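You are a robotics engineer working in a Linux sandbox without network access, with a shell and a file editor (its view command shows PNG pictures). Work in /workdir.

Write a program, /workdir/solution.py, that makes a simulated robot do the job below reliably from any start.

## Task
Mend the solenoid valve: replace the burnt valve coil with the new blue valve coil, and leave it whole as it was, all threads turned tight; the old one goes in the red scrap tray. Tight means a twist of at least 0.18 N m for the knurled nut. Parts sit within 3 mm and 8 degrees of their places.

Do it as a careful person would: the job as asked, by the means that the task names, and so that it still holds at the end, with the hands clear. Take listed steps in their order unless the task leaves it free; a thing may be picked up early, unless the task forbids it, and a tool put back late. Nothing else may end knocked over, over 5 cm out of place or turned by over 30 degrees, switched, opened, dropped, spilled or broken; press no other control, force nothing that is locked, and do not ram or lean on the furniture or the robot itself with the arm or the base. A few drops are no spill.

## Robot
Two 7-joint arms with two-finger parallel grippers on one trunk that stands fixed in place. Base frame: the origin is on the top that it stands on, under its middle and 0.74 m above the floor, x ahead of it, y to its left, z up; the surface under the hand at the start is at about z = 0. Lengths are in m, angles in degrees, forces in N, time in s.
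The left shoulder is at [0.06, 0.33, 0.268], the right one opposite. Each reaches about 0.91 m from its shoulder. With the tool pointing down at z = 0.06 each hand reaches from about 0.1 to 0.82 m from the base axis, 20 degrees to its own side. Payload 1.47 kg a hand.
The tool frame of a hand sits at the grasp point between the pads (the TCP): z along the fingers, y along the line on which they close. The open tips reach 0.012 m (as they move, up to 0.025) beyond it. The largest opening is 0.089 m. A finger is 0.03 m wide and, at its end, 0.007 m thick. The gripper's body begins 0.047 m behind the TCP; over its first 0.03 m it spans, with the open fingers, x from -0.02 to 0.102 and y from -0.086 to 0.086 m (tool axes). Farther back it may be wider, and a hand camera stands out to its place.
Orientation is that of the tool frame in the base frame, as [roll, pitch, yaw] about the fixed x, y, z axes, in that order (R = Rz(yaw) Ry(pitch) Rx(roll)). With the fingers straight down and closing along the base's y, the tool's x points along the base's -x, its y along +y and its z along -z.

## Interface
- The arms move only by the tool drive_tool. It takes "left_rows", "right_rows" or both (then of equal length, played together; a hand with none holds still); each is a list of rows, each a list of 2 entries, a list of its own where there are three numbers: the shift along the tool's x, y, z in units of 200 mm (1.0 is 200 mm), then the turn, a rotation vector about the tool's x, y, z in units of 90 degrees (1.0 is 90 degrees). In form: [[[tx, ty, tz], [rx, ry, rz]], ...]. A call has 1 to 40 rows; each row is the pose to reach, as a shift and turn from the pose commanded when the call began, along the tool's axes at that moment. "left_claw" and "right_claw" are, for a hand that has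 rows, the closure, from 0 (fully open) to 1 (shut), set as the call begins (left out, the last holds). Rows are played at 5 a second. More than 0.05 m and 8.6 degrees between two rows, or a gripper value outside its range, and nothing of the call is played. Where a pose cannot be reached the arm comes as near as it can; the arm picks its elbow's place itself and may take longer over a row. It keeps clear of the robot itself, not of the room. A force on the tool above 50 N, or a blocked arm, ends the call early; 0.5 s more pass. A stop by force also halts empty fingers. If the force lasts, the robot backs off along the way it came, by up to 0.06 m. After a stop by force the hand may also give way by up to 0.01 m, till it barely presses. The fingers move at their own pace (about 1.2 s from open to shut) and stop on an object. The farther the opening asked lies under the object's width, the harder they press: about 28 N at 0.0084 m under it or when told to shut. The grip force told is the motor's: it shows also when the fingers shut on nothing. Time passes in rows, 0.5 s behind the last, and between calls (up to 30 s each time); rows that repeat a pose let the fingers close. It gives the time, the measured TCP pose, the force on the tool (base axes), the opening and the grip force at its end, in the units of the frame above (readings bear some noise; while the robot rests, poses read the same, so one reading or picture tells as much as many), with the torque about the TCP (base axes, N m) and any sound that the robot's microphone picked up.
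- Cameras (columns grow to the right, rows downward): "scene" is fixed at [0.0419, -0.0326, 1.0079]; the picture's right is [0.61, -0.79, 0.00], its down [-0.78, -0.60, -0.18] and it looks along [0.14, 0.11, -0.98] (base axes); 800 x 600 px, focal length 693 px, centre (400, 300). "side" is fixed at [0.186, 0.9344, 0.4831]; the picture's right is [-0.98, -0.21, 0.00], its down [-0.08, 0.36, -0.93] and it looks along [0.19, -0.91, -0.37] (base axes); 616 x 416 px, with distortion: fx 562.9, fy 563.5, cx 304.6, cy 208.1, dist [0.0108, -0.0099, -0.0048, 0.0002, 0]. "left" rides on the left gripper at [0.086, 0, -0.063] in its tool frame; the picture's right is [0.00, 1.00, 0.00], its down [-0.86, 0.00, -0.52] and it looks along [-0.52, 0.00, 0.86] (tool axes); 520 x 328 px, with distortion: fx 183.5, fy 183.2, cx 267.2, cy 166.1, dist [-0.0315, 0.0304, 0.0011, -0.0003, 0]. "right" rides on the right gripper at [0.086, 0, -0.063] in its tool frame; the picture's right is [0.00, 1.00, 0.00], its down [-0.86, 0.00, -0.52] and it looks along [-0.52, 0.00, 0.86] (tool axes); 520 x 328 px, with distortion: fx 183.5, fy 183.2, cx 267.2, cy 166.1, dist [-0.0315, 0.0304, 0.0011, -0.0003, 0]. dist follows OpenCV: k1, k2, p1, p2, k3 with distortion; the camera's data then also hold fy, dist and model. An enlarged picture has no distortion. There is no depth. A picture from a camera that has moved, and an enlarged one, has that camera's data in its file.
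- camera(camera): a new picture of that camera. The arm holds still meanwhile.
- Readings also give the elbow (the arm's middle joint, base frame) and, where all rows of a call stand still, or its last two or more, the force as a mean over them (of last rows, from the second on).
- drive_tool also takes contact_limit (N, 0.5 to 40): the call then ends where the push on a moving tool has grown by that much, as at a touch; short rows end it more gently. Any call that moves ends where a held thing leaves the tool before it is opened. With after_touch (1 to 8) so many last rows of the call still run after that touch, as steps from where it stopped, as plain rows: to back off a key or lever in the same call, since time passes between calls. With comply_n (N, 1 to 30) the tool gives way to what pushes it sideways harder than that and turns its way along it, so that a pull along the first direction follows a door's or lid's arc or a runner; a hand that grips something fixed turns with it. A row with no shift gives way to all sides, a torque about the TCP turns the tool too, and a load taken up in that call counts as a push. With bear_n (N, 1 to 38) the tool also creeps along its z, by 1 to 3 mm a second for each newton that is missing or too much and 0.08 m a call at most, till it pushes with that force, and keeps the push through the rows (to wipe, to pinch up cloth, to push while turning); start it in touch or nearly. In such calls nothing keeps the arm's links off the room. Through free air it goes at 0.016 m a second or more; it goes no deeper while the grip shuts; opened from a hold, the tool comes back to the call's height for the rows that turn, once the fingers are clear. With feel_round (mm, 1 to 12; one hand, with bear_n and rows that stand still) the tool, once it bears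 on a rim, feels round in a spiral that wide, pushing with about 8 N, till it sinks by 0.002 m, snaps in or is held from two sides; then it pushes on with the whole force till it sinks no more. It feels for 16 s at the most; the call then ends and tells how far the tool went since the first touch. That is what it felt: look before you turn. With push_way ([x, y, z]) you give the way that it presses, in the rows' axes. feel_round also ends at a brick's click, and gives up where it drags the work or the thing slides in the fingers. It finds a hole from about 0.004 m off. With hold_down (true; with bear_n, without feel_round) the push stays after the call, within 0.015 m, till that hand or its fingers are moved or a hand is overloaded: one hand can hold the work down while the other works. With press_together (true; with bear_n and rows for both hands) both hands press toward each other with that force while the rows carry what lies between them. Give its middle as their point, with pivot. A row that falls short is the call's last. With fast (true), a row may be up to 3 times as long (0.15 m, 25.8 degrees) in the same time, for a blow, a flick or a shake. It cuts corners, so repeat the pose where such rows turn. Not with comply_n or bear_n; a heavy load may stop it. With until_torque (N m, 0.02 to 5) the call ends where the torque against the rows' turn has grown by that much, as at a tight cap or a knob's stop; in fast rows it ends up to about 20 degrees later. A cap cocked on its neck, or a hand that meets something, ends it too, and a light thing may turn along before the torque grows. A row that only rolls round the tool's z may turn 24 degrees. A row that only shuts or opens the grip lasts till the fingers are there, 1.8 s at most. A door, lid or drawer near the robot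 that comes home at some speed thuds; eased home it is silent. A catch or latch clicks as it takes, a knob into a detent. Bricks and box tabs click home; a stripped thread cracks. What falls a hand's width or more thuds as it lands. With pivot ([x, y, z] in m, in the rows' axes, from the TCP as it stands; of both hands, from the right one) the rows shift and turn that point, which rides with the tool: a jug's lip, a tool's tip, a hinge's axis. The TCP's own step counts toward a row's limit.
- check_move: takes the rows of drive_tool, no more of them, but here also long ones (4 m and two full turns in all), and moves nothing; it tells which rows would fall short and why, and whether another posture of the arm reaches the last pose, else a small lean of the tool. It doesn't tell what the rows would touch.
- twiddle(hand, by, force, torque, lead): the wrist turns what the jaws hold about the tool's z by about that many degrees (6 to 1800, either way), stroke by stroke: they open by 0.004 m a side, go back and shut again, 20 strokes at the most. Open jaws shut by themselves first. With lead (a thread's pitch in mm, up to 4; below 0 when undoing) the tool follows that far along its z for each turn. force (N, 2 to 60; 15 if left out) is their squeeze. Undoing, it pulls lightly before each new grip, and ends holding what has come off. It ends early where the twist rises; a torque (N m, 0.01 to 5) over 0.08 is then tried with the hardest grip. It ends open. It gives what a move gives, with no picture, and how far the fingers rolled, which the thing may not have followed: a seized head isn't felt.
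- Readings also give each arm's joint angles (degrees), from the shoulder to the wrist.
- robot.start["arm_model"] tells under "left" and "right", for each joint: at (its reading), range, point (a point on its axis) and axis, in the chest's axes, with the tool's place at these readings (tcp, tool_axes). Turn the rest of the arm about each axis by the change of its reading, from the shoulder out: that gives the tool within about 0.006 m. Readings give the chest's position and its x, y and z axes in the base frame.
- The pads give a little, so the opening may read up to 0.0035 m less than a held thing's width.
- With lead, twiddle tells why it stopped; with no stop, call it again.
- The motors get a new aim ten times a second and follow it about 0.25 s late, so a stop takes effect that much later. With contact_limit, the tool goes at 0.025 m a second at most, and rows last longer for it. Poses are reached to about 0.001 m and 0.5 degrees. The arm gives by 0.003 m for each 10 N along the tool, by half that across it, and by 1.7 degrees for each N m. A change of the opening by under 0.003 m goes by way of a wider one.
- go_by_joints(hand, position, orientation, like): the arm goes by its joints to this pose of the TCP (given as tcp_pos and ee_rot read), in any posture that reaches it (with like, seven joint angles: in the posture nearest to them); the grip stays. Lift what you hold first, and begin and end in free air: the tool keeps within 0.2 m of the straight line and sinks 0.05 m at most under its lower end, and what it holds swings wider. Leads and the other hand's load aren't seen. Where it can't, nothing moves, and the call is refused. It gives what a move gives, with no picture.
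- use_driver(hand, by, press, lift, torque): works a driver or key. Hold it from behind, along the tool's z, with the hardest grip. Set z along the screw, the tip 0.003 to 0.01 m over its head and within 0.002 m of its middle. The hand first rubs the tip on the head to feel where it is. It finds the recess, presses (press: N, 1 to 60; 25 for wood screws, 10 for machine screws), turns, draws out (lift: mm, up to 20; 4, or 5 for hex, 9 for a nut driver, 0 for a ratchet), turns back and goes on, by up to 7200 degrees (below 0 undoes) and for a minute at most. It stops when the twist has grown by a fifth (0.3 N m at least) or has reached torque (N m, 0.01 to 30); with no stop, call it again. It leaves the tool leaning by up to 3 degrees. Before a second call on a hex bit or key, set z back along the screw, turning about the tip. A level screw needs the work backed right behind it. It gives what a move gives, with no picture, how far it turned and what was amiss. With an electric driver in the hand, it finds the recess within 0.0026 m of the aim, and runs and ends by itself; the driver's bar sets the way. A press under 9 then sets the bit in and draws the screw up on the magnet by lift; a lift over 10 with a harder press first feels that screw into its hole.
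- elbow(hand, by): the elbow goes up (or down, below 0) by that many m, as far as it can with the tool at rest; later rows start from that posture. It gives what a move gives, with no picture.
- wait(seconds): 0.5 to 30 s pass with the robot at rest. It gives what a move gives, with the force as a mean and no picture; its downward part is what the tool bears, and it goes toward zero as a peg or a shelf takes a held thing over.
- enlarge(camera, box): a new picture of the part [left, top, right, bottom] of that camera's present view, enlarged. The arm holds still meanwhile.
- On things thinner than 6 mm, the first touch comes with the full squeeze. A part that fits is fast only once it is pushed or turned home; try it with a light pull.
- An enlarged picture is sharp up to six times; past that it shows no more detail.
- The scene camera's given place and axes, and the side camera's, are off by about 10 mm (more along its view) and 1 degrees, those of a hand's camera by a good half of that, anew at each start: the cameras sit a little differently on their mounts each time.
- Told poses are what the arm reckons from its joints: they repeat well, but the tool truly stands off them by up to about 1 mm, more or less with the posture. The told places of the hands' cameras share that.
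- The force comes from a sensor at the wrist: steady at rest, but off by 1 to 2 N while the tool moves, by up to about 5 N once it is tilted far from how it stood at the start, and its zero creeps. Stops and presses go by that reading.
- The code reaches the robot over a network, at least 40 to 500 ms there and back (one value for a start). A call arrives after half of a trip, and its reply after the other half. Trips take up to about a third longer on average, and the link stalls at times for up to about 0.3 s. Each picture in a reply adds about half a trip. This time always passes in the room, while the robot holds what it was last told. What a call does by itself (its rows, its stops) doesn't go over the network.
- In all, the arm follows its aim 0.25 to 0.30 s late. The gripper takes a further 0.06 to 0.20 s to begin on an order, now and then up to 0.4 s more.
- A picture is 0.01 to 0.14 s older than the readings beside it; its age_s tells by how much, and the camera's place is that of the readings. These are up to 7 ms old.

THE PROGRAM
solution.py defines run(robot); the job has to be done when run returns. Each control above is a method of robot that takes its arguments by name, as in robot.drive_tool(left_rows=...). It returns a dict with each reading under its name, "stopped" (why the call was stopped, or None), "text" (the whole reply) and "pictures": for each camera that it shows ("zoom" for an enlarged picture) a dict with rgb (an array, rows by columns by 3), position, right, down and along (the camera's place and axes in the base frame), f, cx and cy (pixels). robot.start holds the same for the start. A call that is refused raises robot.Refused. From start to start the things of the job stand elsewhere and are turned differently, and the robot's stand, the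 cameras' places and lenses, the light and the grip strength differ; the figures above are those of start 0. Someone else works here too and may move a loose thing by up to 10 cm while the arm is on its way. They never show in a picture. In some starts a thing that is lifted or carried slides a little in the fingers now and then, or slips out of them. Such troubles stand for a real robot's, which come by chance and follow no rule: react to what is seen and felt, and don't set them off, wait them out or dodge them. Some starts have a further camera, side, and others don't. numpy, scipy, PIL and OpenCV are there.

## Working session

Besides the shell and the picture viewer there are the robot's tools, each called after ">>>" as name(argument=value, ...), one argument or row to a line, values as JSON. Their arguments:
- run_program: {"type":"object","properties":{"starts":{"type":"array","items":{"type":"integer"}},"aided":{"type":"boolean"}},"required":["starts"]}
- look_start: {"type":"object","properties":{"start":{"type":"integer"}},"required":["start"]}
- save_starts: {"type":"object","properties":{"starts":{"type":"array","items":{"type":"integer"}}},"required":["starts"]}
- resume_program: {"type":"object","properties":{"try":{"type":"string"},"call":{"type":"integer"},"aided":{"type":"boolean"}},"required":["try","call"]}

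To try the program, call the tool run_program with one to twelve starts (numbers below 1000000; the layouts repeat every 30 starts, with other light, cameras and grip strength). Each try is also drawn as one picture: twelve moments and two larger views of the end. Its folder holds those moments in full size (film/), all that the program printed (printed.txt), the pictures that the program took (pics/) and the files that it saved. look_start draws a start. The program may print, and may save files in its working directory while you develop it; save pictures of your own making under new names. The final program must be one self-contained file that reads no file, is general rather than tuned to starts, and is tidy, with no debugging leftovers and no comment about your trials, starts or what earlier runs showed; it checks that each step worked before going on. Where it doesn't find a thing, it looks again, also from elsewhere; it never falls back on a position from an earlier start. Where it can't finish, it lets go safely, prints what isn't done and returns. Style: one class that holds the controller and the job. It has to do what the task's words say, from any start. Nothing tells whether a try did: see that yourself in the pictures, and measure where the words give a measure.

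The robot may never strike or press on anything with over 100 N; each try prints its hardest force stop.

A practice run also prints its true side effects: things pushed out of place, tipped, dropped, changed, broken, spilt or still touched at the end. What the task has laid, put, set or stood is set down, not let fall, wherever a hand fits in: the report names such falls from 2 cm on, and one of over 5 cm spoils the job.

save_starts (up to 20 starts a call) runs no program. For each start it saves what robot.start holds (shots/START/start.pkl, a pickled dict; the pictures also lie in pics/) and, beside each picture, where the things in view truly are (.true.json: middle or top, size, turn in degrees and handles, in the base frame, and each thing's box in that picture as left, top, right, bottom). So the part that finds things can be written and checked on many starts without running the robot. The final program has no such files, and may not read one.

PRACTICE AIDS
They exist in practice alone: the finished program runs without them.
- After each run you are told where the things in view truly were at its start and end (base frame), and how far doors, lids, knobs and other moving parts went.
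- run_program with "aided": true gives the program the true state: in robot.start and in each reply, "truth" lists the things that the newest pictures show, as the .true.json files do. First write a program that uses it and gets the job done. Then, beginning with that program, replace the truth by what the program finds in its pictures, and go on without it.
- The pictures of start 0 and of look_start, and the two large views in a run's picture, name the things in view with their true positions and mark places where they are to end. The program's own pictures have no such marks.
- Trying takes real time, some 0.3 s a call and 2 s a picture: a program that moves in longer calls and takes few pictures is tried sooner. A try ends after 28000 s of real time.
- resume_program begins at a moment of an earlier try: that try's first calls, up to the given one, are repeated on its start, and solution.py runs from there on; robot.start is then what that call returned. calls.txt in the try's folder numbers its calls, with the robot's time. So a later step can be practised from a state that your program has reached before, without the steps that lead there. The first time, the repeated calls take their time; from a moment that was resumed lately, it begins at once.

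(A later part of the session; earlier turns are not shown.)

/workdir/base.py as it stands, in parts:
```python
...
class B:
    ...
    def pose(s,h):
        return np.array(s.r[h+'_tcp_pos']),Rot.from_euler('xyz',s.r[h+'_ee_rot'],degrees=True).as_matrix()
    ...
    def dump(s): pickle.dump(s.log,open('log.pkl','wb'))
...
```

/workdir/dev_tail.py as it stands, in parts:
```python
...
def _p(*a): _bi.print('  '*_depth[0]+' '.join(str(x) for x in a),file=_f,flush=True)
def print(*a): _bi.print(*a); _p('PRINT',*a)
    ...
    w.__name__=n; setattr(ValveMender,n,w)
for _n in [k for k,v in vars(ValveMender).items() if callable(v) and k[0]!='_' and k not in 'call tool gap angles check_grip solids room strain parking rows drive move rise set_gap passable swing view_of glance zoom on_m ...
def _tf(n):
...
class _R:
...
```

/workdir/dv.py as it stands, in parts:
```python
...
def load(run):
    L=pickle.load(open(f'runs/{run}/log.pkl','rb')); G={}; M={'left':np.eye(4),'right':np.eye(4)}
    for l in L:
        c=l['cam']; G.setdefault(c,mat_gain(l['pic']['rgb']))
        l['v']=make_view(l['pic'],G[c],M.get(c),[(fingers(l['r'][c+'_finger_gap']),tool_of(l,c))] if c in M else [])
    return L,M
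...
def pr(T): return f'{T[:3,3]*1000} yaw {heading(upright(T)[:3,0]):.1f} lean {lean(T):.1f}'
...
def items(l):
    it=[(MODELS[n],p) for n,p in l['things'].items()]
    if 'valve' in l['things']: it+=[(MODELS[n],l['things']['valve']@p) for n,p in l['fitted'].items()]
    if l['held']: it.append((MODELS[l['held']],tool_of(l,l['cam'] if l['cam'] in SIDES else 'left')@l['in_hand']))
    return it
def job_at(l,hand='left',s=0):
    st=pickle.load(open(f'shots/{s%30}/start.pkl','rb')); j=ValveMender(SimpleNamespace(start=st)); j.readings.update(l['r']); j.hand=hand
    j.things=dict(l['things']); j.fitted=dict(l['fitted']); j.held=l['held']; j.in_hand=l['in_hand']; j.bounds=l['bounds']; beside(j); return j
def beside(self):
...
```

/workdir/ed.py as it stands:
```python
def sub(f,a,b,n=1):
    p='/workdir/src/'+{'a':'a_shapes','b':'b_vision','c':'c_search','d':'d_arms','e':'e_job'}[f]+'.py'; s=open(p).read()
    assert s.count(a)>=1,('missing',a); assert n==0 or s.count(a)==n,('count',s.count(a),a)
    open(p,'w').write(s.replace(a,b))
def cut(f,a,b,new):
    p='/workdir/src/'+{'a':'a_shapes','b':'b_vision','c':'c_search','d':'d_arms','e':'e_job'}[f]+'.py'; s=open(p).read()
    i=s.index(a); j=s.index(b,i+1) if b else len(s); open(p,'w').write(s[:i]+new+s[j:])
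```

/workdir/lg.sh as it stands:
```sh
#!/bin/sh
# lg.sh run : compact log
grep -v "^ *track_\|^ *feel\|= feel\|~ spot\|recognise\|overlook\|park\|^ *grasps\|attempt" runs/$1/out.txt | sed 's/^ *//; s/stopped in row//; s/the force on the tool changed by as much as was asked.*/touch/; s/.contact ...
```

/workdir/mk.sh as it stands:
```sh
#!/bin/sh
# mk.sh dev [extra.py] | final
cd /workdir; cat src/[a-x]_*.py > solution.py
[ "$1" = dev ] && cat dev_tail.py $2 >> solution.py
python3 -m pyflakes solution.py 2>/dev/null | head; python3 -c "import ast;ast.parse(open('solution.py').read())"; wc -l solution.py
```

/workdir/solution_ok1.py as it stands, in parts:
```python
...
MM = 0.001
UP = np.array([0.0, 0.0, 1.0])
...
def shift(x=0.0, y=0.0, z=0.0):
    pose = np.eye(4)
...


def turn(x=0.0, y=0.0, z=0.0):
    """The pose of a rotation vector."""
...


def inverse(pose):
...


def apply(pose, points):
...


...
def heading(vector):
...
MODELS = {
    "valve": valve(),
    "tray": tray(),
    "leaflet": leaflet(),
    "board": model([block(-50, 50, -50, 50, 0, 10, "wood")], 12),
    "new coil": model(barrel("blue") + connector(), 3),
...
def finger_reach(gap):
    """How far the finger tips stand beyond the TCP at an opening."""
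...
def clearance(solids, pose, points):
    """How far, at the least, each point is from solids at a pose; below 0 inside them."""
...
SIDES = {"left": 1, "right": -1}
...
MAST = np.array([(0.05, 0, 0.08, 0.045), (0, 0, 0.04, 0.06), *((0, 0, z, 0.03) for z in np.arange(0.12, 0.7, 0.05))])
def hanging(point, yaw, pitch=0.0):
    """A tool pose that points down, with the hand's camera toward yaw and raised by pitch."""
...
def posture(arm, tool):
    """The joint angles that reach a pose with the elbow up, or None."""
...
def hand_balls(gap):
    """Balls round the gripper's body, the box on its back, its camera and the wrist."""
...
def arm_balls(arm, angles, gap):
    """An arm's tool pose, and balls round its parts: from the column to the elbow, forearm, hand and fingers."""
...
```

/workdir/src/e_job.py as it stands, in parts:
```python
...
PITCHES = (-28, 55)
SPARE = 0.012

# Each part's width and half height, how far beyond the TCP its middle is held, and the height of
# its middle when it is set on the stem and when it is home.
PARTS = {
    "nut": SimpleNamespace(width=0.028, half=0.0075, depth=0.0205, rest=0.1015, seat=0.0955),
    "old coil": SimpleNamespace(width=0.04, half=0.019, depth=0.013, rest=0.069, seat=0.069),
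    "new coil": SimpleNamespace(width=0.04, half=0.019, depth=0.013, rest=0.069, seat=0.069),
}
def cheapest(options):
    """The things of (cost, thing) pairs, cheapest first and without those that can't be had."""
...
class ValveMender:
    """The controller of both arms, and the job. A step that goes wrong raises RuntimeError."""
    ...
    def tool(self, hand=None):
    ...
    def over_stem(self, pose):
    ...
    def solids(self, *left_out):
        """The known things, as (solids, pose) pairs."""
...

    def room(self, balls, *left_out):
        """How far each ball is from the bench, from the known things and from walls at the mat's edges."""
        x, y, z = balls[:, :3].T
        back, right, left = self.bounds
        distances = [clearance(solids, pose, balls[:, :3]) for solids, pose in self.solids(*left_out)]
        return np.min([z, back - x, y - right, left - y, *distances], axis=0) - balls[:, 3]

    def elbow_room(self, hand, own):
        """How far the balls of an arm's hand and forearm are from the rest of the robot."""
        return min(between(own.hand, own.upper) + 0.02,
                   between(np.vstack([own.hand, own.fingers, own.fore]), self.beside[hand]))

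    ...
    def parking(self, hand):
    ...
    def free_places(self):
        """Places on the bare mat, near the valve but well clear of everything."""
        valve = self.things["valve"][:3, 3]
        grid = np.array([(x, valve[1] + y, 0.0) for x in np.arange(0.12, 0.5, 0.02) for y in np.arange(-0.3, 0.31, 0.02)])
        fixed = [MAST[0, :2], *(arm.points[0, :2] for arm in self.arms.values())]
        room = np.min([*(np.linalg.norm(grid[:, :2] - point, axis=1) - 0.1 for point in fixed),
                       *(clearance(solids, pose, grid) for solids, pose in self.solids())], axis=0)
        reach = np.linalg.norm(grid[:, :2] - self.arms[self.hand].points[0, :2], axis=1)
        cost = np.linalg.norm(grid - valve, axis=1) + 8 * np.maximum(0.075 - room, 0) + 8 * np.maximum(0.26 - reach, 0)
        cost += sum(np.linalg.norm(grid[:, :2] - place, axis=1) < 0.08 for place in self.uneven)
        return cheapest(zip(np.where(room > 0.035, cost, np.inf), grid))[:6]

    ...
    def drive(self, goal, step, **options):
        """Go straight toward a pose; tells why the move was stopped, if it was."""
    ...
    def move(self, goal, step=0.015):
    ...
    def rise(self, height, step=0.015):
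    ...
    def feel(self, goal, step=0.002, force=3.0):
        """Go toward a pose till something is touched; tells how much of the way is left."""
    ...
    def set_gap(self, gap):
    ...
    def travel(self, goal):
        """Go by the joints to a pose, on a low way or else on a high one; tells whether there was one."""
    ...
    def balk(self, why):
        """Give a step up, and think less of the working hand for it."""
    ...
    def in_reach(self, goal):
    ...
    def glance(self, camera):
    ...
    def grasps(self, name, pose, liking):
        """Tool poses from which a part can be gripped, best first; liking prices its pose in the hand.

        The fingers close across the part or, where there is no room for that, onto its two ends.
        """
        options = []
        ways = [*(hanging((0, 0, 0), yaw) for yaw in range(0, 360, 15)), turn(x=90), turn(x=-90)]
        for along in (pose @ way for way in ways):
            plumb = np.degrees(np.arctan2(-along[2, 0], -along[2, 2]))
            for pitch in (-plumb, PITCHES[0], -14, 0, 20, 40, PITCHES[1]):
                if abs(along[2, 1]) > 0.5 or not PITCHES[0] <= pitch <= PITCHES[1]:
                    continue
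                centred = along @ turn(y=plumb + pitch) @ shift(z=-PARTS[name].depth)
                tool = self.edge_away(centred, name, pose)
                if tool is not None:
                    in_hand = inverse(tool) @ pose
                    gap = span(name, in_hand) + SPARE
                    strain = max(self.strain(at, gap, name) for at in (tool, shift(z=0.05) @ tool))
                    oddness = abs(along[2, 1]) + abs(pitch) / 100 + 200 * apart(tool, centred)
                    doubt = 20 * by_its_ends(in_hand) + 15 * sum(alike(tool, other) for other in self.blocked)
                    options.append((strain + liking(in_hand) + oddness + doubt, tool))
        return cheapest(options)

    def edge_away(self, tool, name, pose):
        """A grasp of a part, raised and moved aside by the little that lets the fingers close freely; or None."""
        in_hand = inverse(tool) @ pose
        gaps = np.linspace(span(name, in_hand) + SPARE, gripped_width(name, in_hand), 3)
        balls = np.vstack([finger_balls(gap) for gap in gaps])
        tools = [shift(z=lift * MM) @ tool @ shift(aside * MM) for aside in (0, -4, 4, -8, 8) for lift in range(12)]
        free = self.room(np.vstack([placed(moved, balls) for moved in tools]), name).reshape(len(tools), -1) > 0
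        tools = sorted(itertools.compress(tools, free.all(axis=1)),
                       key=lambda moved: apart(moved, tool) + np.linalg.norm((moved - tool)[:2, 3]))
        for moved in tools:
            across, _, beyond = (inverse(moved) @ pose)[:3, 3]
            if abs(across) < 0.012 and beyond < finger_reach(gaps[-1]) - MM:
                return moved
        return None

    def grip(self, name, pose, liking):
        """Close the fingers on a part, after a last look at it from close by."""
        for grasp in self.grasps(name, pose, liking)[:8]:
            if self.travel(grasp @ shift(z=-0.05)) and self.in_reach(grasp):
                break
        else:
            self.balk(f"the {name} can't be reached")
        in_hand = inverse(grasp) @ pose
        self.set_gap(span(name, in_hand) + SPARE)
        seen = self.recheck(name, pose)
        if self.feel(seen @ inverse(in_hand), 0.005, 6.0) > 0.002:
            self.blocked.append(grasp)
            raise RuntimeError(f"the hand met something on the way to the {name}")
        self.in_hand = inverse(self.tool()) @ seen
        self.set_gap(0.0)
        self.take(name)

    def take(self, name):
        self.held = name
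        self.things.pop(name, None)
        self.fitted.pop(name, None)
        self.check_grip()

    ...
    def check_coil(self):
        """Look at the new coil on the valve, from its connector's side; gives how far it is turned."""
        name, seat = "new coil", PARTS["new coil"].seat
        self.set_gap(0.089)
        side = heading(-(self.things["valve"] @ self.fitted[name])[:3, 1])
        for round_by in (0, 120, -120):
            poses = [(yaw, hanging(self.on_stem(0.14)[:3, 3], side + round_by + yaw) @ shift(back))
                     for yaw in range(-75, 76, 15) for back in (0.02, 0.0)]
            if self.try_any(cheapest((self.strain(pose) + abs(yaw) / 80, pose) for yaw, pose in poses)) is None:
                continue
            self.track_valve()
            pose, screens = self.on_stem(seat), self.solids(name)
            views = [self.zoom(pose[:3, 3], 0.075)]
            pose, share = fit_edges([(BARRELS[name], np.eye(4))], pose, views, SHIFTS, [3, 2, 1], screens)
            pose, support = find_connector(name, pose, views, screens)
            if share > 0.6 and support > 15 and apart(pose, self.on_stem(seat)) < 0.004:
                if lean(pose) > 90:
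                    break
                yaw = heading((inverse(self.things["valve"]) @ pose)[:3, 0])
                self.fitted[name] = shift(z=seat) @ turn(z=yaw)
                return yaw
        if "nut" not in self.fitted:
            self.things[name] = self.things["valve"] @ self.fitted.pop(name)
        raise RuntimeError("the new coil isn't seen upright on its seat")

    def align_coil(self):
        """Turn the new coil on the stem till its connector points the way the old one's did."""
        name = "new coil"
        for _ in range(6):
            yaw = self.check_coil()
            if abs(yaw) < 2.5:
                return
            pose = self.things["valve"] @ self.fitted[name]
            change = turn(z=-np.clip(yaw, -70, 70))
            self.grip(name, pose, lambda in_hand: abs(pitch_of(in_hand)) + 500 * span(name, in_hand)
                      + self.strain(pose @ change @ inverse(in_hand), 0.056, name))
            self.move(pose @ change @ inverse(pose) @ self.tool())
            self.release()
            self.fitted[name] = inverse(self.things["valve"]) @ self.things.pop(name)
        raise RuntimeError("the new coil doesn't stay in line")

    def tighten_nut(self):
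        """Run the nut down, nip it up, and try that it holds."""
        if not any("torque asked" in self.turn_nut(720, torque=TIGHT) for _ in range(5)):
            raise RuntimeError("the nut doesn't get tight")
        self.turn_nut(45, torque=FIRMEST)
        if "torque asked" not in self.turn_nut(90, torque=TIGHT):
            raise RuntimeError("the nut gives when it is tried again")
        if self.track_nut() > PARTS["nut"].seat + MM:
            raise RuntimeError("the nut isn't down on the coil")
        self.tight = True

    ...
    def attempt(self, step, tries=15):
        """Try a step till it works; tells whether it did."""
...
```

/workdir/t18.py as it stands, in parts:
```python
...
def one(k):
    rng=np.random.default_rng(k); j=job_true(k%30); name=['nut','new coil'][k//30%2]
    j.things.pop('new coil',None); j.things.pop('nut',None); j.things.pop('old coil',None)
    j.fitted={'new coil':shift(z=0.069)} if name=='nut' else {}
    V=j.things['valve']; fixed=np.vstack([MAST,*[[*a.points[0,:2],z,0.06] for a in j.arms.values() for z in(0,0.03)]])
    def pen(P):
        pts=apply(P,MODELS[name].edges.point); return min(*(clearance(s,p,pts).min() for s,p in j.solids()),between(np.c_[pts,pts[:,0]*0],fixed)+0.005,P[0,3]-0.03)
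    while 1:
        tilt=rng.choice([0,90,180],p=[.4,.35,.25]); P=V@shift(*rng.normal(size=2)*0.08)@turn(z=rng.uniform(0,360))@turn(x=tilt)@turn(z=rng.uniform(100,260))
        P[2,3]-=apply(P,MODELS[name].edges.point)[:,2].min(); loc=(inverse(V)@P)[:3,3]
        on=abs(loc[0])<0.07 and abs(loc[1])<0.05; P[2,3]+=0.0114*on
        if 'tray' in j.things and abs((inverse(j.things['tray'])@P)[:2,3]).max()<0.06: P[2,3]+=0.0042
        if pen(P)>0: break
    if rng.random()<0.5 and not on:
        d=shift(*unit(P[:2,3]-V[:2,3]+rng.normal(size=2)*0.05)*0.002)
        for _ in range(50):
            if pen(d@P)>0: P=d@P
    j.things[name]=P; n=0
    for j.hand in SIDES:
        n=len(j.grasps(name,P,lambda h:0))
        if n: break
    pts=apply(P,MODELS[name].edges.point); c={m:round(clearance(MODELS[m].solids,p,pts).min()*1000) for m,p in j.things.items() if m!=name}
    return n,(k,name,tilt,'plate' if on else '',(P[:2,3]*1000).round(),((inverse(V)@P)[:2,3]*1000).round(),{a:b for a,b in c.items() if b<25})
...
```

View /workdir/pics/m.png

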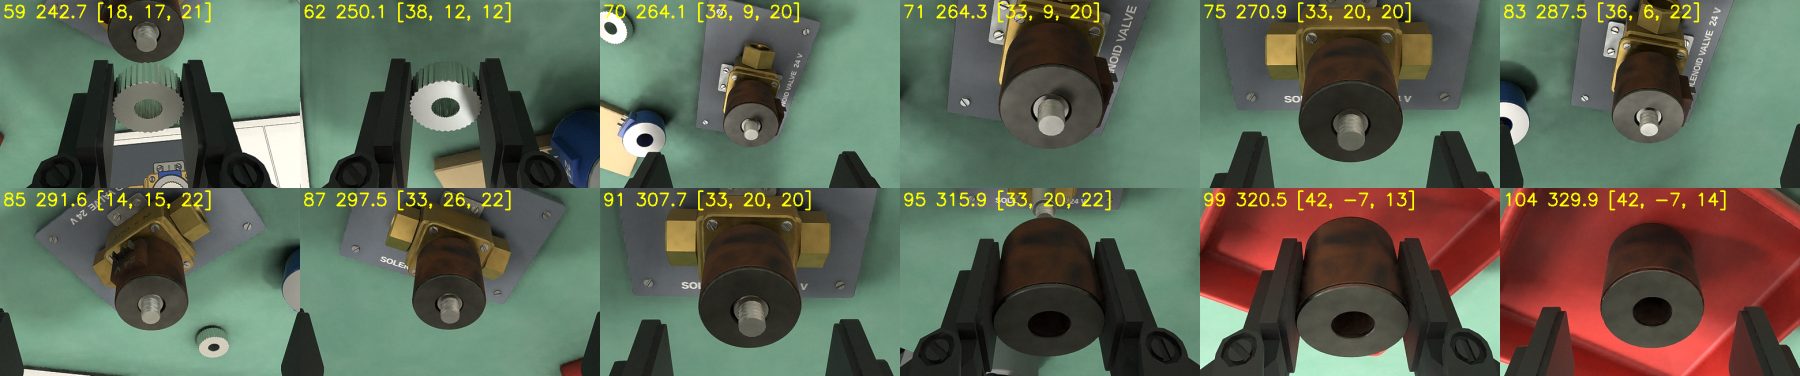

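```bash
cd /workdir && python3 - <<'E'
from ed import *
sub('e','''PARTS["nut"].seat + MM:''','''PARTS["nut"].seat + 0.0015:''')
sub('e','''        side = heading(-(self.things["valve"] @ self.fitted[name])[:3, 1])
''','''        self.things.pop(name, None)
        side = heading(-(self.things["valve"] @ self.fitted.setdefault(name, shift(z=seat)))[:3, 1])
''')
sub('e','''            self.move(pose @ change @ inverse(pose) @ self.tool())
''','''            self.drive(pose @ change @ inverse(pose) @ self.tool(), 0.015)
''')
sub('e','''(-plumb, PITCHES[0], -14, 0, 20, 40, PITCHES[1])''','''(-plumb, PITCHES[0], -14, 0, 10, 20, 30, 40, PITCHES[1])''')
E
time python3 t18.py 2 47 61 63 94 108 144 183 226 243 244 253 333 334; grep -n "can't be reached" runs/021_start65/out.txt | head -2; grep -B12 -m1 "nut can't be reached" runs/021_start65/out.txt | cut -c1-150
```

```text
2 nut 0 plate [167. 209.] [-42. -33.] {'valve': 0}
47 new coil 90  [ 74. -28.] [  13. -220.] {}
61 nut 0 plate [112.  -3.] [ 29. -45.] {'valve': 0}
63 nut 90  [282. -34.] [ 192. -135.] {'tray': 0}
94 new coil 90  [69. 33.] [  45. -132.] {}
108 new coil 0  [ 71. -23.] [ 124. -185.] {}
226 new coil 90  [74. 17.] [ 175. -192.] {}
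243 nut 90  [487. 187.] [ 1. 99.] {'leaflet': 0}
244 nut 0  [60. 20.] [  59. -138.] {}
333 new coil 180  [356.  -5.] [173. -57.] {'tray': 0}
334 new coil 90  [72. 13.] [  63. -124.] {}
11 14
1053:        balk the nut can't be reached
1054:  PRINT fit_nut: the nut can't be reached
          > go_by l  t1046 <402.3 74.2 135.5 y-120.1 l0.1v> F [-0.9, 0.4, -0.3] Tz 0.0 g88.4 q [36, -1, 0, 134, 0, 46, -83]
          > go_by l  t1051 <414.8 148.7 134.9 y100.2 l0.1v> F [-0.9, 0.6, -0.1] Tz 0.0 g88.4 q [23, -6, 4, 140, 1, 46, 127]
          > go_by l  t1052 <414.9 148.8 105.0 y100.1 l0.0v> F [-1.0, 0.9, -0.1] Tz 0.0 g88.4 q [22, -2, 5, 142, 0, 40, 127]
          pic 145 left
          > go_by l  t1056 <419.6 109.5 114.0 y-20.2 l24.9v> F [-0.9, 1.3, 0.2] Tz -0.06 g88.4 q [26, -8, 2, 156, -29, 7, 36]
          pic 146 left
          ~ fit_part nut (<438.0 121.8 7.7 y-66.5 l0.7>,0.9673) TRUE [438, 121, 8] y73 t0
         = inspect <438.0 121.8 7.7 y-66.5 l0.7> 
       = find <438.0 121.8 7.7 y-66.5 l0.7> 
      grip nut <438.0 121.8 7.7 y-66.5 l0.7> .
        grasps nut <438.0 121.8 7.7 y-66.5 l0.7> .
         = grasps () 
        balk the nut can't be reached
real	0m37.285s
user	1m10.314s
sys	0m3.058s
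```

```bash
cd /workdir && cat > t24.py <<'E'
from dv import *
def case(r,i,name,P,hands=SIDES):
    L=pickle.load(open(f'runs/{r}/log.pkl','rb')); j=job_at(L[i],'left',int(r.split('start')[1])); j.things[name]=P
    pts=apply(P,MODELS[name].edges.point); print(r,{n:round(clearance(MODELS[n].solids,p,pts).min()*1000,1) for n,p in j.things.items() if n!=name})
    for j.hand in hands:
        G=j.grasps(name,P,lambda h:0); print(' ',j.hand,len(G),[((g[:3,3]*1000).round().tolist(),round(heading(g[:3,0])),round(np.degrees(np.arcsin(g[2,0])))) for g in G[:3]])
    return j,L
j,L=case('021_start65',146,'nut',shift(.438,.1218,.0077)@turn(z=-66.5))
print(pr(j.things['leaflet']),L[146]['T']['valve leaflet'])
E
python3 t24.py; grep -n "def spot_leaflet" -A28 src/c_search.py
```

```text
021_start65 {'leaflet': np.float64(-0.6), 'board': np.float64(137.9), 'valve': np.float64(36.1), 'tray': np.float64(224.0), 'old coil': np.float64(237.3)}
  left 0 []
  right 0 []
[546.52 147.45   0.  ] yaw -95.1 lean 0.0 {'name': 'valve leaflet', 'centre': [0.551, 0.144, 0.133], 'size': [0.42, 0.193, 0.265], 'yaw': -96.0, 'tilt': 0, 'foot_top_z': [0.0, 0.265]}
87:def spot_leaflet(views):
88-    """The pose of the leaflet, which stands somewhere ahead and faces the robot."""
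89-    grid = itertools.product(np.arange(0.35, 0.75, 0.025), np.arange(-0.5, 0.51, 0.05), range(-120, -59, 12))
90-    guesses = np.array([shift(x, y) @ turn(z=yaw) for x, y, yaw in grid])
91-    return climb(colour_score, MODELS["leaflet"], guesses, views, FLAT, 0.02, 6)[0]
92-
93-
94-def spot(name, view, allowed):
95-    """The pose of a thing that stands flat on the mat, from one picture, and the share of its edges met."""
96-    colour, height = LOOKS[name]
97-    places = blobs(view, mask(view, colour), height, 6e-5, 1.0)
98-    places = places[allowed(view, places)]
99-    if not len(places):
100-        return None, 0.0
101-    rng = np.random.default_rng(0)
102-    guesses = np.array([shift(x, y) for x, y, _ in places])[rng.integers(len(places), size=1500)]
103-    poses = climb(colour_score, MODELS[name], scatter(guesses, 0.02, 180, FLAT, rng), [view], FLAT, 0.01, 15)
104-    return fit_edges([(MODELS[name], np.eye(4))], poses[0], [view], FLAT, [8, 5, 4])
105-
106-
107-def mat_bounds(views):
108-    """The farthest x, and the least and greatest y, up to which the mat is seen."""
109-    seen = []
110-    for view in views:
111-        labels, count = ndimage.label(ndimage.binary_opening(mask(view, "green"), iterations=2))
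112-        large = np.bincount(labels.ravel())[labels] > labels.size / 100
113-        if count and (large & (labels > 0)).any():
114-            points = on_level(view, np.argwhere(large & (labels > 0))[::7, ::-1], 0.0)
115-            seen.append(points[unit(eye(view)[:3, 3] - points)[:, 2] > 0.45])
```

```bash
cd /workdir && cat >> t24.py <<'E'
P=j.things['nut']; j.hand='left'
poses={**j.things,**{n:j.things['valve']@p for n,p in j.fitted.items()}}; print(pr(poses['valve']),list(poses))
for yaw in (145,160,175,190,205):
  for pitch in (0,10,20,30):
    t=j.edge_away(hanging(P[:3,3],yaw,pitch)@shift(z=-.0205),'nut',P)
    if t is None: print(yaw,pitch,'fingers'); continue
    a=posture(j.arms['left'],t)
    if a is None: print(yaw,pitch,'ik'); continue
    own=arm_balls(j.arms['left'],a,0.04); B=np.vstack([own.hand,own.fore]); o=[]
    for n,p in poses.items():
        c=clearance(MODELS[n].solids,p,B[:,:3])-B[:,3]; o+=[(n,int(i),round(c[i]*1000)) for i in np.flatnonzero(c<0.001)]
    print(yaw,pitch,o)
print(hand_balls(.04)*1000)
E
python3 t24.py | tail -38
```

```text
021_start65 {'leaflet': np.float64(-0.6), 'board': np.float64(137.9), 'valve': np.float64(36.1), 'tray': np.float64(224.0), 'old coil': np.float64(237.3)}
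  left 0 []
  right 0 []
[546.52 147.45   0.  ] yaw -95.1 lean 0.0 {'name': 'valve leaflet', 'centre': [0.551, 0.144, 0.133], 'size': [0.42, 0.193, 0.265], 'yaw': -96.0, 'tilt': 0, 'foot_top_z': [0.0, 0.265]}
[338.44 129.15  -0.28] yaw -95.8 lean 0.0 ['leaflet', 'board', 'valve', 'tray', 'old coil', 'nut', 'new coil']
145 0 fingers
145 10 fingers
145 20 fingers
145 30 fingers
160 0 [('valve', 8, -6), ('new coil', 8, -18)]
160 10 [('leaflet', 3, -9), ('leaflet', 7, -1), ('valve', 8, 0), ('new coil', 8, -4)]
160 20 ik
160 30 fingers
175 0 [('valve', 8, -21), ('new coil', 8, -21)]
175 10 [('leaflet', 3, -11), ('leaflet', 7, -11), ('valve', 8, -5), ('new coil', 8, -7)]
175 20 [('leaflet', 1, -4), ('leaflet', 2, -16), ('leaflet', 3, -27), ('leaflet', 5, -4), ('leaflet', 6, -16), ('leaflet', 7, -27), ('leaflet', 10, -15), ('leaflet', 11, -12), ('leaflet', 12, -11)]
175 30 [('leaflet', 0, -5), ('leaflet', 1, -20), ('leaflet', 2, -38), ('leaflet', 3, -45), ('leaflet', 4, -5), ('leaflet', 5, -21), ('leaflet', 6, -38), ('leaflet', 7, -45), ('leaflet', 10, -45), ('leaflet', 11, -51), ('leaflet', 12, -56)]
190 0 [('valve', 8, -8), ('new coil', 8, -19)]
190 10 [('leaflet', 3, -1), ('leaflet', 7, -9), ('valve', 8, -2), ('new coil', 8, -4)]
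190 20 [('leaflet', 2, -7), ('leaflet', 3, -21), ('leaflet', 4, -2), ('leaflet', 5, -5), ('leaflet', 6, -14), ('leaflet', 7, -24), ('leaflet', 10, -8), ('leaflet', 11, -5), ('leaflet', 12, -4)]
190 30 fingers
205 0 fingers
205 10 fingers
205 20 fingers
205 30 fingers
[[   0.   58.  -55.   20.]
 [   0.   25.  -80.   34.]
 [   0.   15. -115.   50.]
 [ -40.   18.  -93.   23.]
 [   0.  -58.  -55.   20.]
 [   0.  -25.  -80.   34.]
 [   0.  -15. -115.   50.]
 [ -40.  -18.  -93.   23.]
 [  86.    0.  -66.   26.]
 [  55.    0.  -90.   22.]
 [   0.    0. -165.   55.]
 [   0.    0. -210.   58.]
 [   0.    0. -250.   62.]]
```

```bash
cd /workdir && python3 - <<'E'
from ed import *
sub('e','''        else:
            self.balk(f"the {name} can't be reached")
''','''        else:
            if not self.over_stem(pose) and self.shove(name, pose):
                raise RuntimeError(f"the {name} had to be pushed to where there is room to grip it")
            self.balk(f"the {name} can't be reached")
''')
sub('e','''    def take(self, name):''','''    def shoves(self, name, pose):
        """The first and last tool poses of the pushes that bring a part nearer the bare mat, best first."""
        options, places = [], np.reshape(self.free_places(), (-1, 3))
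        outline = MODELS[name].edges.point @ pose[:3, :3].T
        for way, facing in itertools.product(range(0, 360, 5), (0, 180)):
            ahead = turn(z=way)[:3, 0]
            path = np.linspace(pose[:3, 3], pose[:3, 3] + 0.05 * ahead, 5)
            room = self.distance(path, name)
            if room.min() > min(room[0], PARTS[name].width / 2) - MM:
                behind = ((outline @ ahead).min() - 0.019) * ahead + (outline[:, 2].min() + 0.027) * UP
                tools = [hanging(point + behind, way + facing) for point in path[::2]]
                strain = max(self.strain(tool, CRADLE, name) for tool in tools)
                left = np.linalg.norm(places - path[-1], axis=1).min(initial=1.0)
                options.append((strain + 20 * left, (tools[0], tools[-1])))
        return cheapest(options)

    def shove(self, name, pose):
        """Push a loose part a little way with the edges of the fingers; tells whether there was room to."""
        for first, last in self.shoves(name, pose)[:4]:
            self.set_gap(CRADLE)
            if self.travel(first @ shift(z=-0.05)) and self.in_reach(first):
                if self.feel(first, 0.005, 6.0) > 0.002:
                    break
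                self.feel(last, 0.005, 4.0)
                self.things[name] = self.tool() @ inverse(first) @ pose
                self.rise(0.05)
                return True
        return False

    def take(self, name):''')
sub('e','''SPARE = 0.012
''','''SPARE = 0.012
CRADLE = 0.008
''')
cut('e','    def room(self, balls, *left_out):','    def elbow_room(','''    def distance(self, points, *left_out):
        """How far each point is from the known things."""
        return np.min([clearance(solids, pose, points) for solids, pose in self.solids(*left_out)], axis=0)

    def room(self, balls, *left_out):
        """How far each ball is from the bench, from the known things and from walls at the mat's edges."""
        x, y, z, radius = balls.T
        back, right, left = self.bounds
        return np.min([z, back - x, y - right, left - y, self.distance(balls[:, :3], *left_out)], axis=0) - radius

''')
sub('e','''        room = np.min([*(np.linalg.norm(grid[:, :2] - point, axis=1) - 0.1 for point in fixed),
                       *(clearance(solids, pose, grid) for solids, pose in self.solids())], axis=0)
''','''        room = np.min([self.distance(grid), *(np.linalg.norm(grid[:, :2] - at, axis=1) - 0.1 for at in fixed)], axis=0)
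''')
E
cat > mkres.py <<'E'
# mkres.py RUN picindex hand : writes res.py, a dev tail that restores the program's state for resume_program
import pickle,sys,base64,numpy as np
r,i,h=sys.argv[1],int(sys.argv[2]),sys.argv[3]
l=pickle.load(open(f'runs/{r}/log.pkl','rb'))[i]; st=pickle.load(open(f'shots/{int(r.split("start")[1])%30}/start.pkl','rb'))
d=dict(start={k:st[k] for k in('arm_model','chest position')},**{k:l[k] for k in('things','fitted','held','in_hand','bounds','mounts')},hand=h)
open('res.py','w').write(f'''
import base64 as _b64
_S=_pk.loads(_b64.b64decode({base64.b64encode(pickle.dumps(d))!r}))
def run(robot):
    R=_R(robot); R.start={{**_S.pop('start'),**robot.start}}; R.job=j=ValveMender(R); vars(j).update(_S); j.calibrated={{j.hand}}
    for hand, other in itertools.permutations(SIDES):
        idle = arm_balls(j.arms[other], posture(j.arms[other], j.parking(other)), 0.089)
        j.beside[hand] = np.vstack([MAST, idle.upper, idle.fore, idle.hand])
    try:
        for c in('left','right','scene'): j.glance(c)
        print('OK',all(j.attempt(getattr(j,s),6) for s in {sys.argv[4:]!r}))
    except Exception: _p(_tb.format_exc()); _bi.print('CRASH',_tb.format_exc()[-300:])
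    _pk.dump(_log,open('log.pkl','wb'))
''')
E
head -9 t24.py > t25.py; cat >> t25.py <<'E'
j.hand='left'; t=time.time(); S=j.shoves('nut',j.things['nut']); print(time.time()-t,len(S))
for a,b in S[:5]: print(a[:3,3]*1000,b[:3,3]*1000,heading(a[:3,0]))
E
python3 t25.py; python3 mkres.py 021_start65 146 left fit_nut clear_hands; ./mk.sh dev res.py; awk '$2>1050 && $2<1062' runs/021_start65/calls.txt
```

```text
021_start65 {'leaflet': np.float64(-0.6), 'board': np.float64(137.9), 'valve': np.float64(36.1), 'tray': np.float64(224.0), 'old coil': np.float64(237.3)}
  left 0 []
  right 0 []
[546.52 147.45   0.  ] yaw -95.1 lean 0.0 {'name': 'valve leaflet', 'centre': [0.551, 0.144, 0.133], 'size': [0.42, 0.193, 0.265], 'yaw': -96.0, 'tilt': 0, 'foot_top_z': [0.0, 0.265]}
0.22759795188903809 0
1730 solution.py
441 1051.2 s go_by_joints
442 1052.2 s go_by_joints
443 1052.4 s enlarge
444 1055.6 s go_by_joints
445 1055.8 s enlarge
446 1061.9 s wait
```

```bash
cd /workdir && python3 - <<'E'
from ed import *
sub('e','''        for way, facing in itertools.product(range(0, 360, 5), (0, 180)):''','''        for way, facing, roll in itertools.product(range(0, 360, 6), (0, 180), (0, -20, 20)):''')
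sub('e','''                behind = ((outline @ ahead).min() - 0.019) * ahead + (outline[:, 2].min() + 0.027) * UP
                tools = [hanging(point + behind, way + facing) for point in path[::2]]
''','''                tips = path[::2] + ((outline @ ahead).min() - 0.019) * ahead + (outline[:, 2].min() + 0.006) * UP
                tools = [hanging(tip, way + facing) @ turn(x=roll) @ shift(z=-finger_reach(CRADLE)) for tip in tips]
''')
sub('e','strain + 20 * left,','strain + 20 * left + abs(roll) / 100,')
E
python3 t25.py | tail -6; sed 's/n=len(j.grasps(name,P,lambda h:0))/n=len(j.shoves(name,P))/' t18.py > t26.py; python3 t26.py 2 47 61 63 94 108 226 243 244 333 334; sed -i 's/over_stem edge_away/over_stem edge_away distance/' dev_tail.py; ./mk.sh dev res.py
```

```text
021_start65 {'leaflet': np.float64(-0.6), 'board': np.float64(137.9), 'valve': np.float64(36.1), 'tray': np.float64(224.0), 'old coil': np.float64(237.3)}
  left 0 []
  right 0 []
[546.52 147.45   0.  ] yaw -95.1 lean 0.0 {'name': 'valve leaflet', 'centre': [0.551, 0.144, 0.133], 'size': [0.42, 0.193, 0.265], 'yaw': -96.0, 'tilt': 0, 'foot_top_z': [0.0, 0.265]}
0.6153385639190674 0
2 nut 0 plate [167. 209.] [-42. -33.] {'valve': 0}
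47 new coil 90  [ 74. -28.] [  13. -220.] {}
61 nut 0 plate [112.  -3.] [ 29. -45.] {'valve': 0}
63 nut 90  [282. -34.] [ 192. -135.] {'tray': 0}
94 new coil 90  [69. 33.] [  45. -132.] {}
108 new coil 0  [ 71. -23.] [ 124. -185.] {}
226 new coil 90  [74. 17.] [ 175. -192.] {}
243 nut 90  [487. 187.] [ 1. 99.] {'leaflet': 0}
244 nut 0  [60. 20.] [  59. -138.] {}
333 new coil 180  [356.  -5.] [173. -57.] {'tray': 0}
334 new coil 90  [72. 13.] [  63. -124.] {}
11 11
1730 solution.py
```

```bash
cd /workdir && head -9 t24.py > t27.py; cat >> t27.py <<'E'
P=j.things['nut']; j.hand='left'
poses={**j.things,**{n:j.things['valve']@p for n,p in j.fitted.items()}}; poses.pop('nut')
for way in (78,84,90,264,270):
 ahead=turn(z=way)[:3,0]; path=np.linspace(P[:3,3],P[:3,3]+.05*ahead,5); print(way,j.distance(path,'nut')*1000)
 for facing in (0,180):
  for roll in (-20,20):
    t=hanging((*(P[:3,3]-.033*ahead)[:2],.006),way+facing)@turn(x=roll)@shift(z=-finger_reach(CRADLE))
    if t[0,2]<0: continue
    a=posture(j.arms['left'],t)
    if a is None: print(way,facing,roll,'ik'); continue
    own=arm_balls(j.arms['left'],a,CRADLE); B=np.vstack([own.hand,own.fore,own.fingers]); o=[]
    for n,p in poses.items():
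        c=clearance(MODELS[n].solids,p,B[:,:3])-B[:,3]; o+=[(n,int(i),round(c[i]*1000)) for i in np.flatnonzero(c<0.001)]
    print(way,facing,roll,o,j.room(B,'nut').min(),j.elbow_room('left',own),a.round())
print(j.arms['left'].limits)
E
python3 t27.py | tail -18
```

```text
[546.52 147.45   0.  ] yaw -95.1 lean 0.0 {'name': 'valve leaflet', 'centre': [0.551, 0.144, 0.133], 'size': [0.42, 0.193, 0.265], 'yaw': -96.0, 'tilt': 0, 'foot_top_z': [0.0, 0.265]}
78 [12.28 10.94  9.59  8.25  6.91]
78 0 -20 [('valve', 4, -5), ('valve', 6, -12), ('new coil', 4, -7), ('new coil', 5, -8), ('new coil', 6, -9)] -0.01231806327289725 0.1968133412253728 [ 27.  13.   0. 145. -63.   6. 167.]
78 180 20 [('valve', 0, -5), ('valve', 2, -12), ('new coil', 0, -7), ('new coil', 1, -8), ('new coil', 2, -9)] -0.01231732645292051 0.1968422849915778 [ 27.  13.   0. 145. -63.   6. -13.]
84 [12.28 12.1  11.91 11.73 11.55]
84 0 -20 [('valve', 4, -5), ('valve', 6, -7), ('new coil', 4, 1), ('new coil', 5, -2), ('new coil', 6, -9)] -0.00884602027073779 0.1936572103604831 [ 29.  13.   0. 144. -61.   9. 172.]
84 180 20 [('valve', 0, -5), ('valve', 2, -7), ('new coil', 0, 1), ('new coil', 1, -2), ('new coil', 2, -9)] -0.008845888579404979 0.1936908063500129 [ 29.  13.   0. 144. -61.   9.  -8.]
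90 [12.28 13.26 14.24 15.21 16.19]
90 0 -20 ik
90 180 20 [('valve', 0, -4), ('valve', 2, -1), ('new coil', 2, -9)] -0.008819636176695136 0.1906882214750314 [ 30.  13.   0. 143. -59.  12.  -3.]
264 [12.28 12.46 12.65 12.83 13.01]
264 0 20 [('valve', 0, -5), ('valve', 2, -4), ('new coil', 2, -9)] -0.009028456972116058 0.20335586680400283 [ 17.  10.   0. 149. -70.   4.  -9.]
264 180 -20 [('valve', 4, -5), ('valve', 6, -4), ('new coil', 6, -9)] -0.009029364104607099 0.20335277882554895 [ 17.  10.   0. 149. -70.   4. 171.]
270 [12.28 11.3  10.32  9.35  8.37]
270 0 20 [('valve', 0, -5), ('valve', 2, -9), ('new coil', 0, -3), ('new coil', 1, -5), ('new coil', 2, -9)] -0.00895445946531305 0.20564235485746066 [ 19.  10.   0. 149. -69.   7.  -3.]
270 180 -20 ik
[[-175. -116. -175.   -3. -175.  -95. -175.]
 [ 175.  118.  175.  181.  175.  178.  175.]]
```

```bash
cd /workdir && python3 - <<'E'
from ed import *
cut('e','    def shoves(self, name, pose):','    def take(self, name):','')
sub('e','''            if not self.over_stem(pose) and self.shove(name, pose):
                raise RuntimeError(f"the {name} had to be pushed to where there is room to grip it")
''','')
sub('e','CRADLE = 0.008\n','')
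sub('e','''        tools = [shift(z=lift * MM) @ tool @ shift(aside * MM) for aside in (0, -4, 4, -8, 8) for lift in range(12)]
''','''        tools = [shift(z=lift * MM) @ tool @ shift(aside * MM)
                 for aside in (0, -4, 4, -8, 8, -11, 11) for lift in range(12)]
''')
E
head -9 t24.py > t25.py; python3 t25.py;  python3 t18.py 2 47 61 63 94 108 226 243 244 333 334; ./mk.sh dev res.py
```

```text
021_start65 {'leaflet': np.float64(-0.6), 'board': np.float64(137.9), 'valve': np.float64(36.1), 'tray': np.float64(224.0), 'old coil': np.float64(237.3)}
  left 0 []
  right 0 []
[546.52 147.45   0.  ] yaw -95.1 lean 0.0 {'name': 'valve leaflet', 'centre': [0.551, 0.144, 0.133], 'size': [0.42, 0.193, 0.265], 'yaw': -96.0, 'tilt': 0, 'foot_top_z': [0.0, 0.265]}
2 nut 0 plate [167. 209.] [-42. -33.] {'valve': 0}
47 new coil 90  [ 74. -28.] [  13. -220.] {}
61 nut 0 plate [112.  -3.] [ 29. -45.] {'valve': 0}
63 nut 90  [282. -34.] [ 192. -135.] {'tray': 0}
94 new coil 90  [69. 33.] [  45. -132.] {}
108 new coil 0  [ 71. -23.] [ 124. -185.] {}
226 new coil 90  [74. 17.] [ 175. -192.] {}
243 nut 90  [487. 187.] [ 1. 99.] {'leaflet': 0}
244 nut 0  [60. 20.] [  59. -138.] {}
333 new coil 180  [356.  -5.] [173. -57.] {'tray': 0}
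334 new coil 90  [72. 13.] [  63. -124.] {}
11 11
1699 solution.py
```

```bash
cd /workdir && head -9 t24.py > t27.py; cat >> t27.py <<'E'
P=j.things['nut']; j.hand='left'
poses={**j.things,**{n:j.things['valve']@p for n,p in j.fitted.items()}}; poses.pop('nut')
for yaw in (136,143.5,150,197,203.5,211):
 for aside,lift,gap in ((11,4,.04),(11,8,.04),(11,8,.034),(8,6,.034)):
    t=shift(z=lift*MM)@hanging(P[:3,3],yaw)@shift(aside*MM,0,-.0205)
    a=posture(j.arms['left'],t)
    if a is None: print(yaw,'ik'); continue
    own=arm_balls(j.arms['left'],a,gap); B=np.vstack([own.hand,own.fore,own.fingers]); o=[]
    for n,p in poses.items():
        c=clearance(MODELS[n].solids,p,B[:,:3])-B[:,3]; o+=[(n,int(i),round(float(c[i])*1000,1)) for i in np.flatnonzero(c<0.001)]
    print(yaw,aside,lift,gap,o,a.round()[6])
E
python3 t27.py | tail -24
```

```text
136 11 4 0.04 [('leaflet', 19, -3.8), ('leaflet', 20, 0.5)] 164.0
136 11 8 0.04 [('leaflet', 19, -2.0)] 164.0
136 11 8 0.034 [('leaflet', 19, -0.4)] 164.0
136 8 6 0.034 [('leaflet', 19, -3.4), ('leaflet', 20, 1.0)] 165.0
143.5 11 4 0.04 [('leaflet', 19, -1.6)] 172.0
143.5 11 8 0.04 [('leaflet', 19, 0.2)] 172.0
143.5 11 8 0.034 [] 172.0
143.5 8 6 0.034 [('leaflet', 19, -1.6)] 172.0
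150 ik
150 ik
150 ik
150 ik
197 11 4 0.04 [('new coil', 8, -9.1)] -133.0
197 11 8 0.04 [('new coil', 8, -9.1)] -133.0
197 11 8 0.034 [('new coil', 8, -9.1)] -133.0
197 8 6 0.034 [('leaflet', 29, 0.8), ('new coil', 8, -9.3)] -133.0
203.5 11 4 0.04 [('leaflet', 29, -0.7)] -127.0
203.5 11 8 0.04 [] -127.0
203.5 11 8 0.034 [] -127.0
203.5 8 6 0.034 [('leaflet', 29, -0.9)] -127.0
211 11 4 0.04 [('leaflet', 29, -3.0)] -119.0
211 11 8 0.04 [('leaflet', 29, -1.2)] -119.0
211 11 8 0.034 [('leaflet', 29, 0.3)] -119.0
211 8 6 0.034 [('leaflet', 29, -2.7)] -119.0
```

```bash
cd /workdir && python3 - <<'E'
from ed import *
sub('e','''beyond < finger_reach(gaps[-1]) - MM:''','''beyond - 0.0035 * abs(in_hand[2, 2]) < finger_reach(gaps[-1]) - MM:''')
E
head -9 t24.py > t25.py; python3 t25.py;  python3 t18.py 2 61 63 243 333; ./mk.sh dev res.py
```

```text
021_start65 {'leaflet': np.float64(-0.6), 'board': np.float64(137.9), 'valve': np.float64(36.1), 'tray': np.float64(224.0), 'old coil': np.float64(237.3)}
  left 3 [([424.0, 116.0, 31.0], -156, -14), ([428.0, 117.0, 34.0], -156, 0), ([428.0, 117.0, 34.0], -156, 0)]
  right 3 [([424.0, 116.0, 31.0], -156, -14), ([428.0, 117.0, 34.0], -156, 0), ([428.0, 117.0, 34.0], -156, 0)]
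[546.52 147.45   0.  ] yaw -95.1 lean 0.0 {'name': 'valve leaflet', 'centre': [0.551, 0.144, 0.133], 'size': [0.42, 0.193, 0.265], 'yaw': -96.0, 'tilt': 0, 'foot_top_z': [0.0, 0.265]}
2 nut 0 plate [167. 209.] [-42. -33.] {'valve': 0}
61 nut 0 plate [112.  -3.] [ 29. -45.] {'valve': 0}
63 nut 90  [282. -34.] [ 192. -135.] {'tray': 0}
243 nut 90  [487. 187.] [ 1. 99.] {'leaflet': 0}
333 new coil 180  [356.  -5.] [173. -57.] {'tray': 0}
5 5
1699 solution.py
```

>>> resume_program(
  try="021_start65",
  call=446,
  aided=true,
)

```text
start 65: the program ran to its end; ended at 1603 s after 226 calls; force stops 0; side effects: none; picture: runs/024_start65/film.png
truly, at the start (base frame, m): solenoid valve middle [0.34, 0.129, 0.049], turned -96.0 degrees; blue valve coil middle [0.225, 0.037, 0.019], turned -167.0 degrees; knurled nut middle [0.34, 0.129, 0.095], turned -96.0 degrees; burnt valve coil middle [0.336, 0.129, 0.069], turned -96.0 degrees; red scrap tray top [0.276, -0.146, 0.004], turned 73.0 degrees; valve leaflet middle [0.548, 0.145, 0.133], turned -95.0 degrees; spares board middle [0.268, 0.313, 0.005], turned -83.0 degrees; red scrap tray middle [0.276, -0.146, 0.015], turned -107.0 degrees
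truly, at the end (base frame, m): solenoid valve middle [0.339, 0.129, 0.049], turned -96.0 degrees; blue valve coil middle [0.335, 0.13, 0.069], turned -96.0 degrees; knurled nut middle [0.339, 0.129, 0.095], turned 45.0 degrees; burnt valve coil middle [0.275, -0.095, 0.023], turned -95.0 degrees; red scrap tray top [0.28, -0.139, 0.004], turned 71.0 degrees; spares board middle [0.268, 0.313, 0.005], turned -83.0 degrees; red scrap tray middle [0.28, -0.139, 0.015], turned -109.0 degrees
fit_nut: the nut can't be reached
fit_nut: the nut can't be reached
fit_nut: the nut can't be reached
fit_nut: the nut can't be reached
fit_nut: the nut can't be reached
OK True
```

```bash
cd /workdir && ./lg.sh 024_start65 | grep -v "^pic" | grep -n -E "fit_part|= grasps|REFUSED|check |PRINT|choose_hand None|= grip|= track_held" | head -70 | cut -c1-200; grep -A22 -m1 "= grasps" runs/024_start65/out.txt | cut -c1-250
```

```text
5:= choose_hand None left
15:~ fit_part nut (<438.4 121.7 7.5 y0.4 l0.9>,0.9712) TRUE [438, 121, 8] y73 t0 #5
19:= grasps () 
21:PRINT fit_nut: the nut can't be reached
41:= choose_hand None right
51:~ fit_part nut (<437.9 120.8 8.2 y-161.9 l1.6>,0.9833) TRUE [438, 121, 8] y73 t0 #17
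55:= grasps () 
57:PRINT fit_nut: the nut can't be reached
65:= choose_hand None right
75:~ fit_part nut (<437.9 120.9 8.4 y63.0 l1.2>,0.9751) TRUE [438, 121, 8] y73 t0 #20
79:= grasps () 
81:PRINT fit_nut: the nut can't be reached
91:= choose_hand None left
101:~ fit_part nut (<438.2 121.5 7.5 y-15.0 l1.5>,0.9792) TRUE [438, 121, 8] y73 t0 #23
105:= grasps () 
107:PRINT fit_nut: the nut can't be reached
115:= choose_hand None left
125:~ fit_part nut (<438.2 121.7 7.5 y-14.5 l0.8>,0.9751) TRUE [438, 121, 8] y73 t0 #26
129:= grasps () 
131:PRINT fit_nut: the nut can't be reached
140:= choose_hand None right
150:~ fit_part nut (<437.9 121.0 8.5 y-3.5 l1.5>,0.9876) TRUE [438, 121, 8] y73 t0 #29
154:= grasps (<429.0 127.5 34.0 y146.5 l1.5v>,<429.1 127.5 34.1 y146.5 l1.5v>,<428.4 116.5 36.3 y-153.5 l1.5v>,..4) 
159:recheck nut <437.9 121.0 8.5 y-3.5 l1.5>
161:= recheck <438.1 121.0 8.5 y-3.5 l1.5> 
164:= grip None in_hand <-10.8 0.4 25.6 y150.0 l0.4v> pitch 0.2
168:= track_held True in_hand <-12.9 0.3 27.1 y150.0 l2.0v> pitch 1.3
176:= track_held True in_hand <-13.1 -0.2 27.5 y150.0 l2.2v> pitch 1.4
183:= choose_hand None right
190:~ fit_part nut (<198.4 129.6 8.9 y175.5 l1.1>,0.976) TRUE [199, 130, 8] y76 t0 #35
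194:= grasps (<198.1 129.9 29.4 y70.5 l1.1v>,<198.1 129.9 29.4 y55.5 l1.1v>,<198.1 129.9 29.4 y55.5 l1.1v>,..150) 
197:recheck nut <198.4 129.6 8.9 y175.5 l1.1>
199:= recheck <198.2 129.6 8.9 y175.5 l1.1> 
202:= grip None in_hand <0.4 0.3 20.5 y-105.1 l0.5v> pitch -0.5
206:= track_held True in_hand <-1.6 -0.3 23.1 y-105.1 l1.0v> pitch 0.5
212:= track_held True in_hand <-1.2 -0.2 22.1 y-105.1 l1.8v> pitch -1.3
217:= track_held True in_hand <-1.3 -0.3 22.3 y-105.1 l1.2v> pitch -1.1
222:= track_held True in_hand <-1.4 -0.3 22.4 y-105.1 l1.1v> pitch -1.1
231:= track_held True in_hand <-1.8 -0.3 22.3 y-105.1 l1.3v> pitch -0.8
239:= track_held True in_hand <-1.2 -0.3 22.3 y-105.1 l1.3v> pitch -0.9
247:= track_held True in_hand <-1.4 -0.2 22.2 y-105.1 l0.7v> pitch -0.7
408:PRINT OK True
         = grasps () 
        balk the nut can't be reached
  PRINT fit_nut: the nut can't be reached
  > wait l {'seconds': 1.0} t1088 <420.3 109.8 113.6 y-19.8 l25.1v> F [-1.0, 1.5, 0.1] Tz -0.07 g88.4 q [28, -7, 1, 156, -30, 7, 37]
  retreat
    > drive l  t1090 <419.9 110.1 142.8 y-19.8 l25.1v> F [-1.0, 1.4, 0.4] Tz -0.06 g88.4
  fit_nut
    fetch nut
      put_aside
      choose_hand (0.4384,0.1217,0.05) (0.3384,0.1292,0.12)
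        park
          > go_by l  t1093 <350.1 450.4 360.3 y0.2 l0.1v> F [-0.7, 0.3, -0.4] Tz 0.0 g88.4 q [-22, -32, 0, 124, 0, 87, -22]
        calibrate
          overlook 0.3384 0.1292
            > go_by r  t1096 <339.2 129.0 299.8 y60.1 l0.1v> F [-0.4, 0.1, -0.7] Tz -0.03 g88.7 q [56, 12, 2, 91, 0, 78, -1]
           = overlook True 
          seek_valve
            seek valve
              pic 6 right
              recognise valve (.)
                ~ spot valve (<347.5 127.7 0.0 y-96.2 l0.0>,0.7783) TRUE [339, 129, 49] y-96 t0
               = recognise True 
          > go_by r  t1099 <372.5 171.3 150.0 y60.1 l0.1v> F [-0.3, 0.0, -0.5] Tz -0.03 g88.7 q [56, 27, 3, 93, -2, 60, -1]
```

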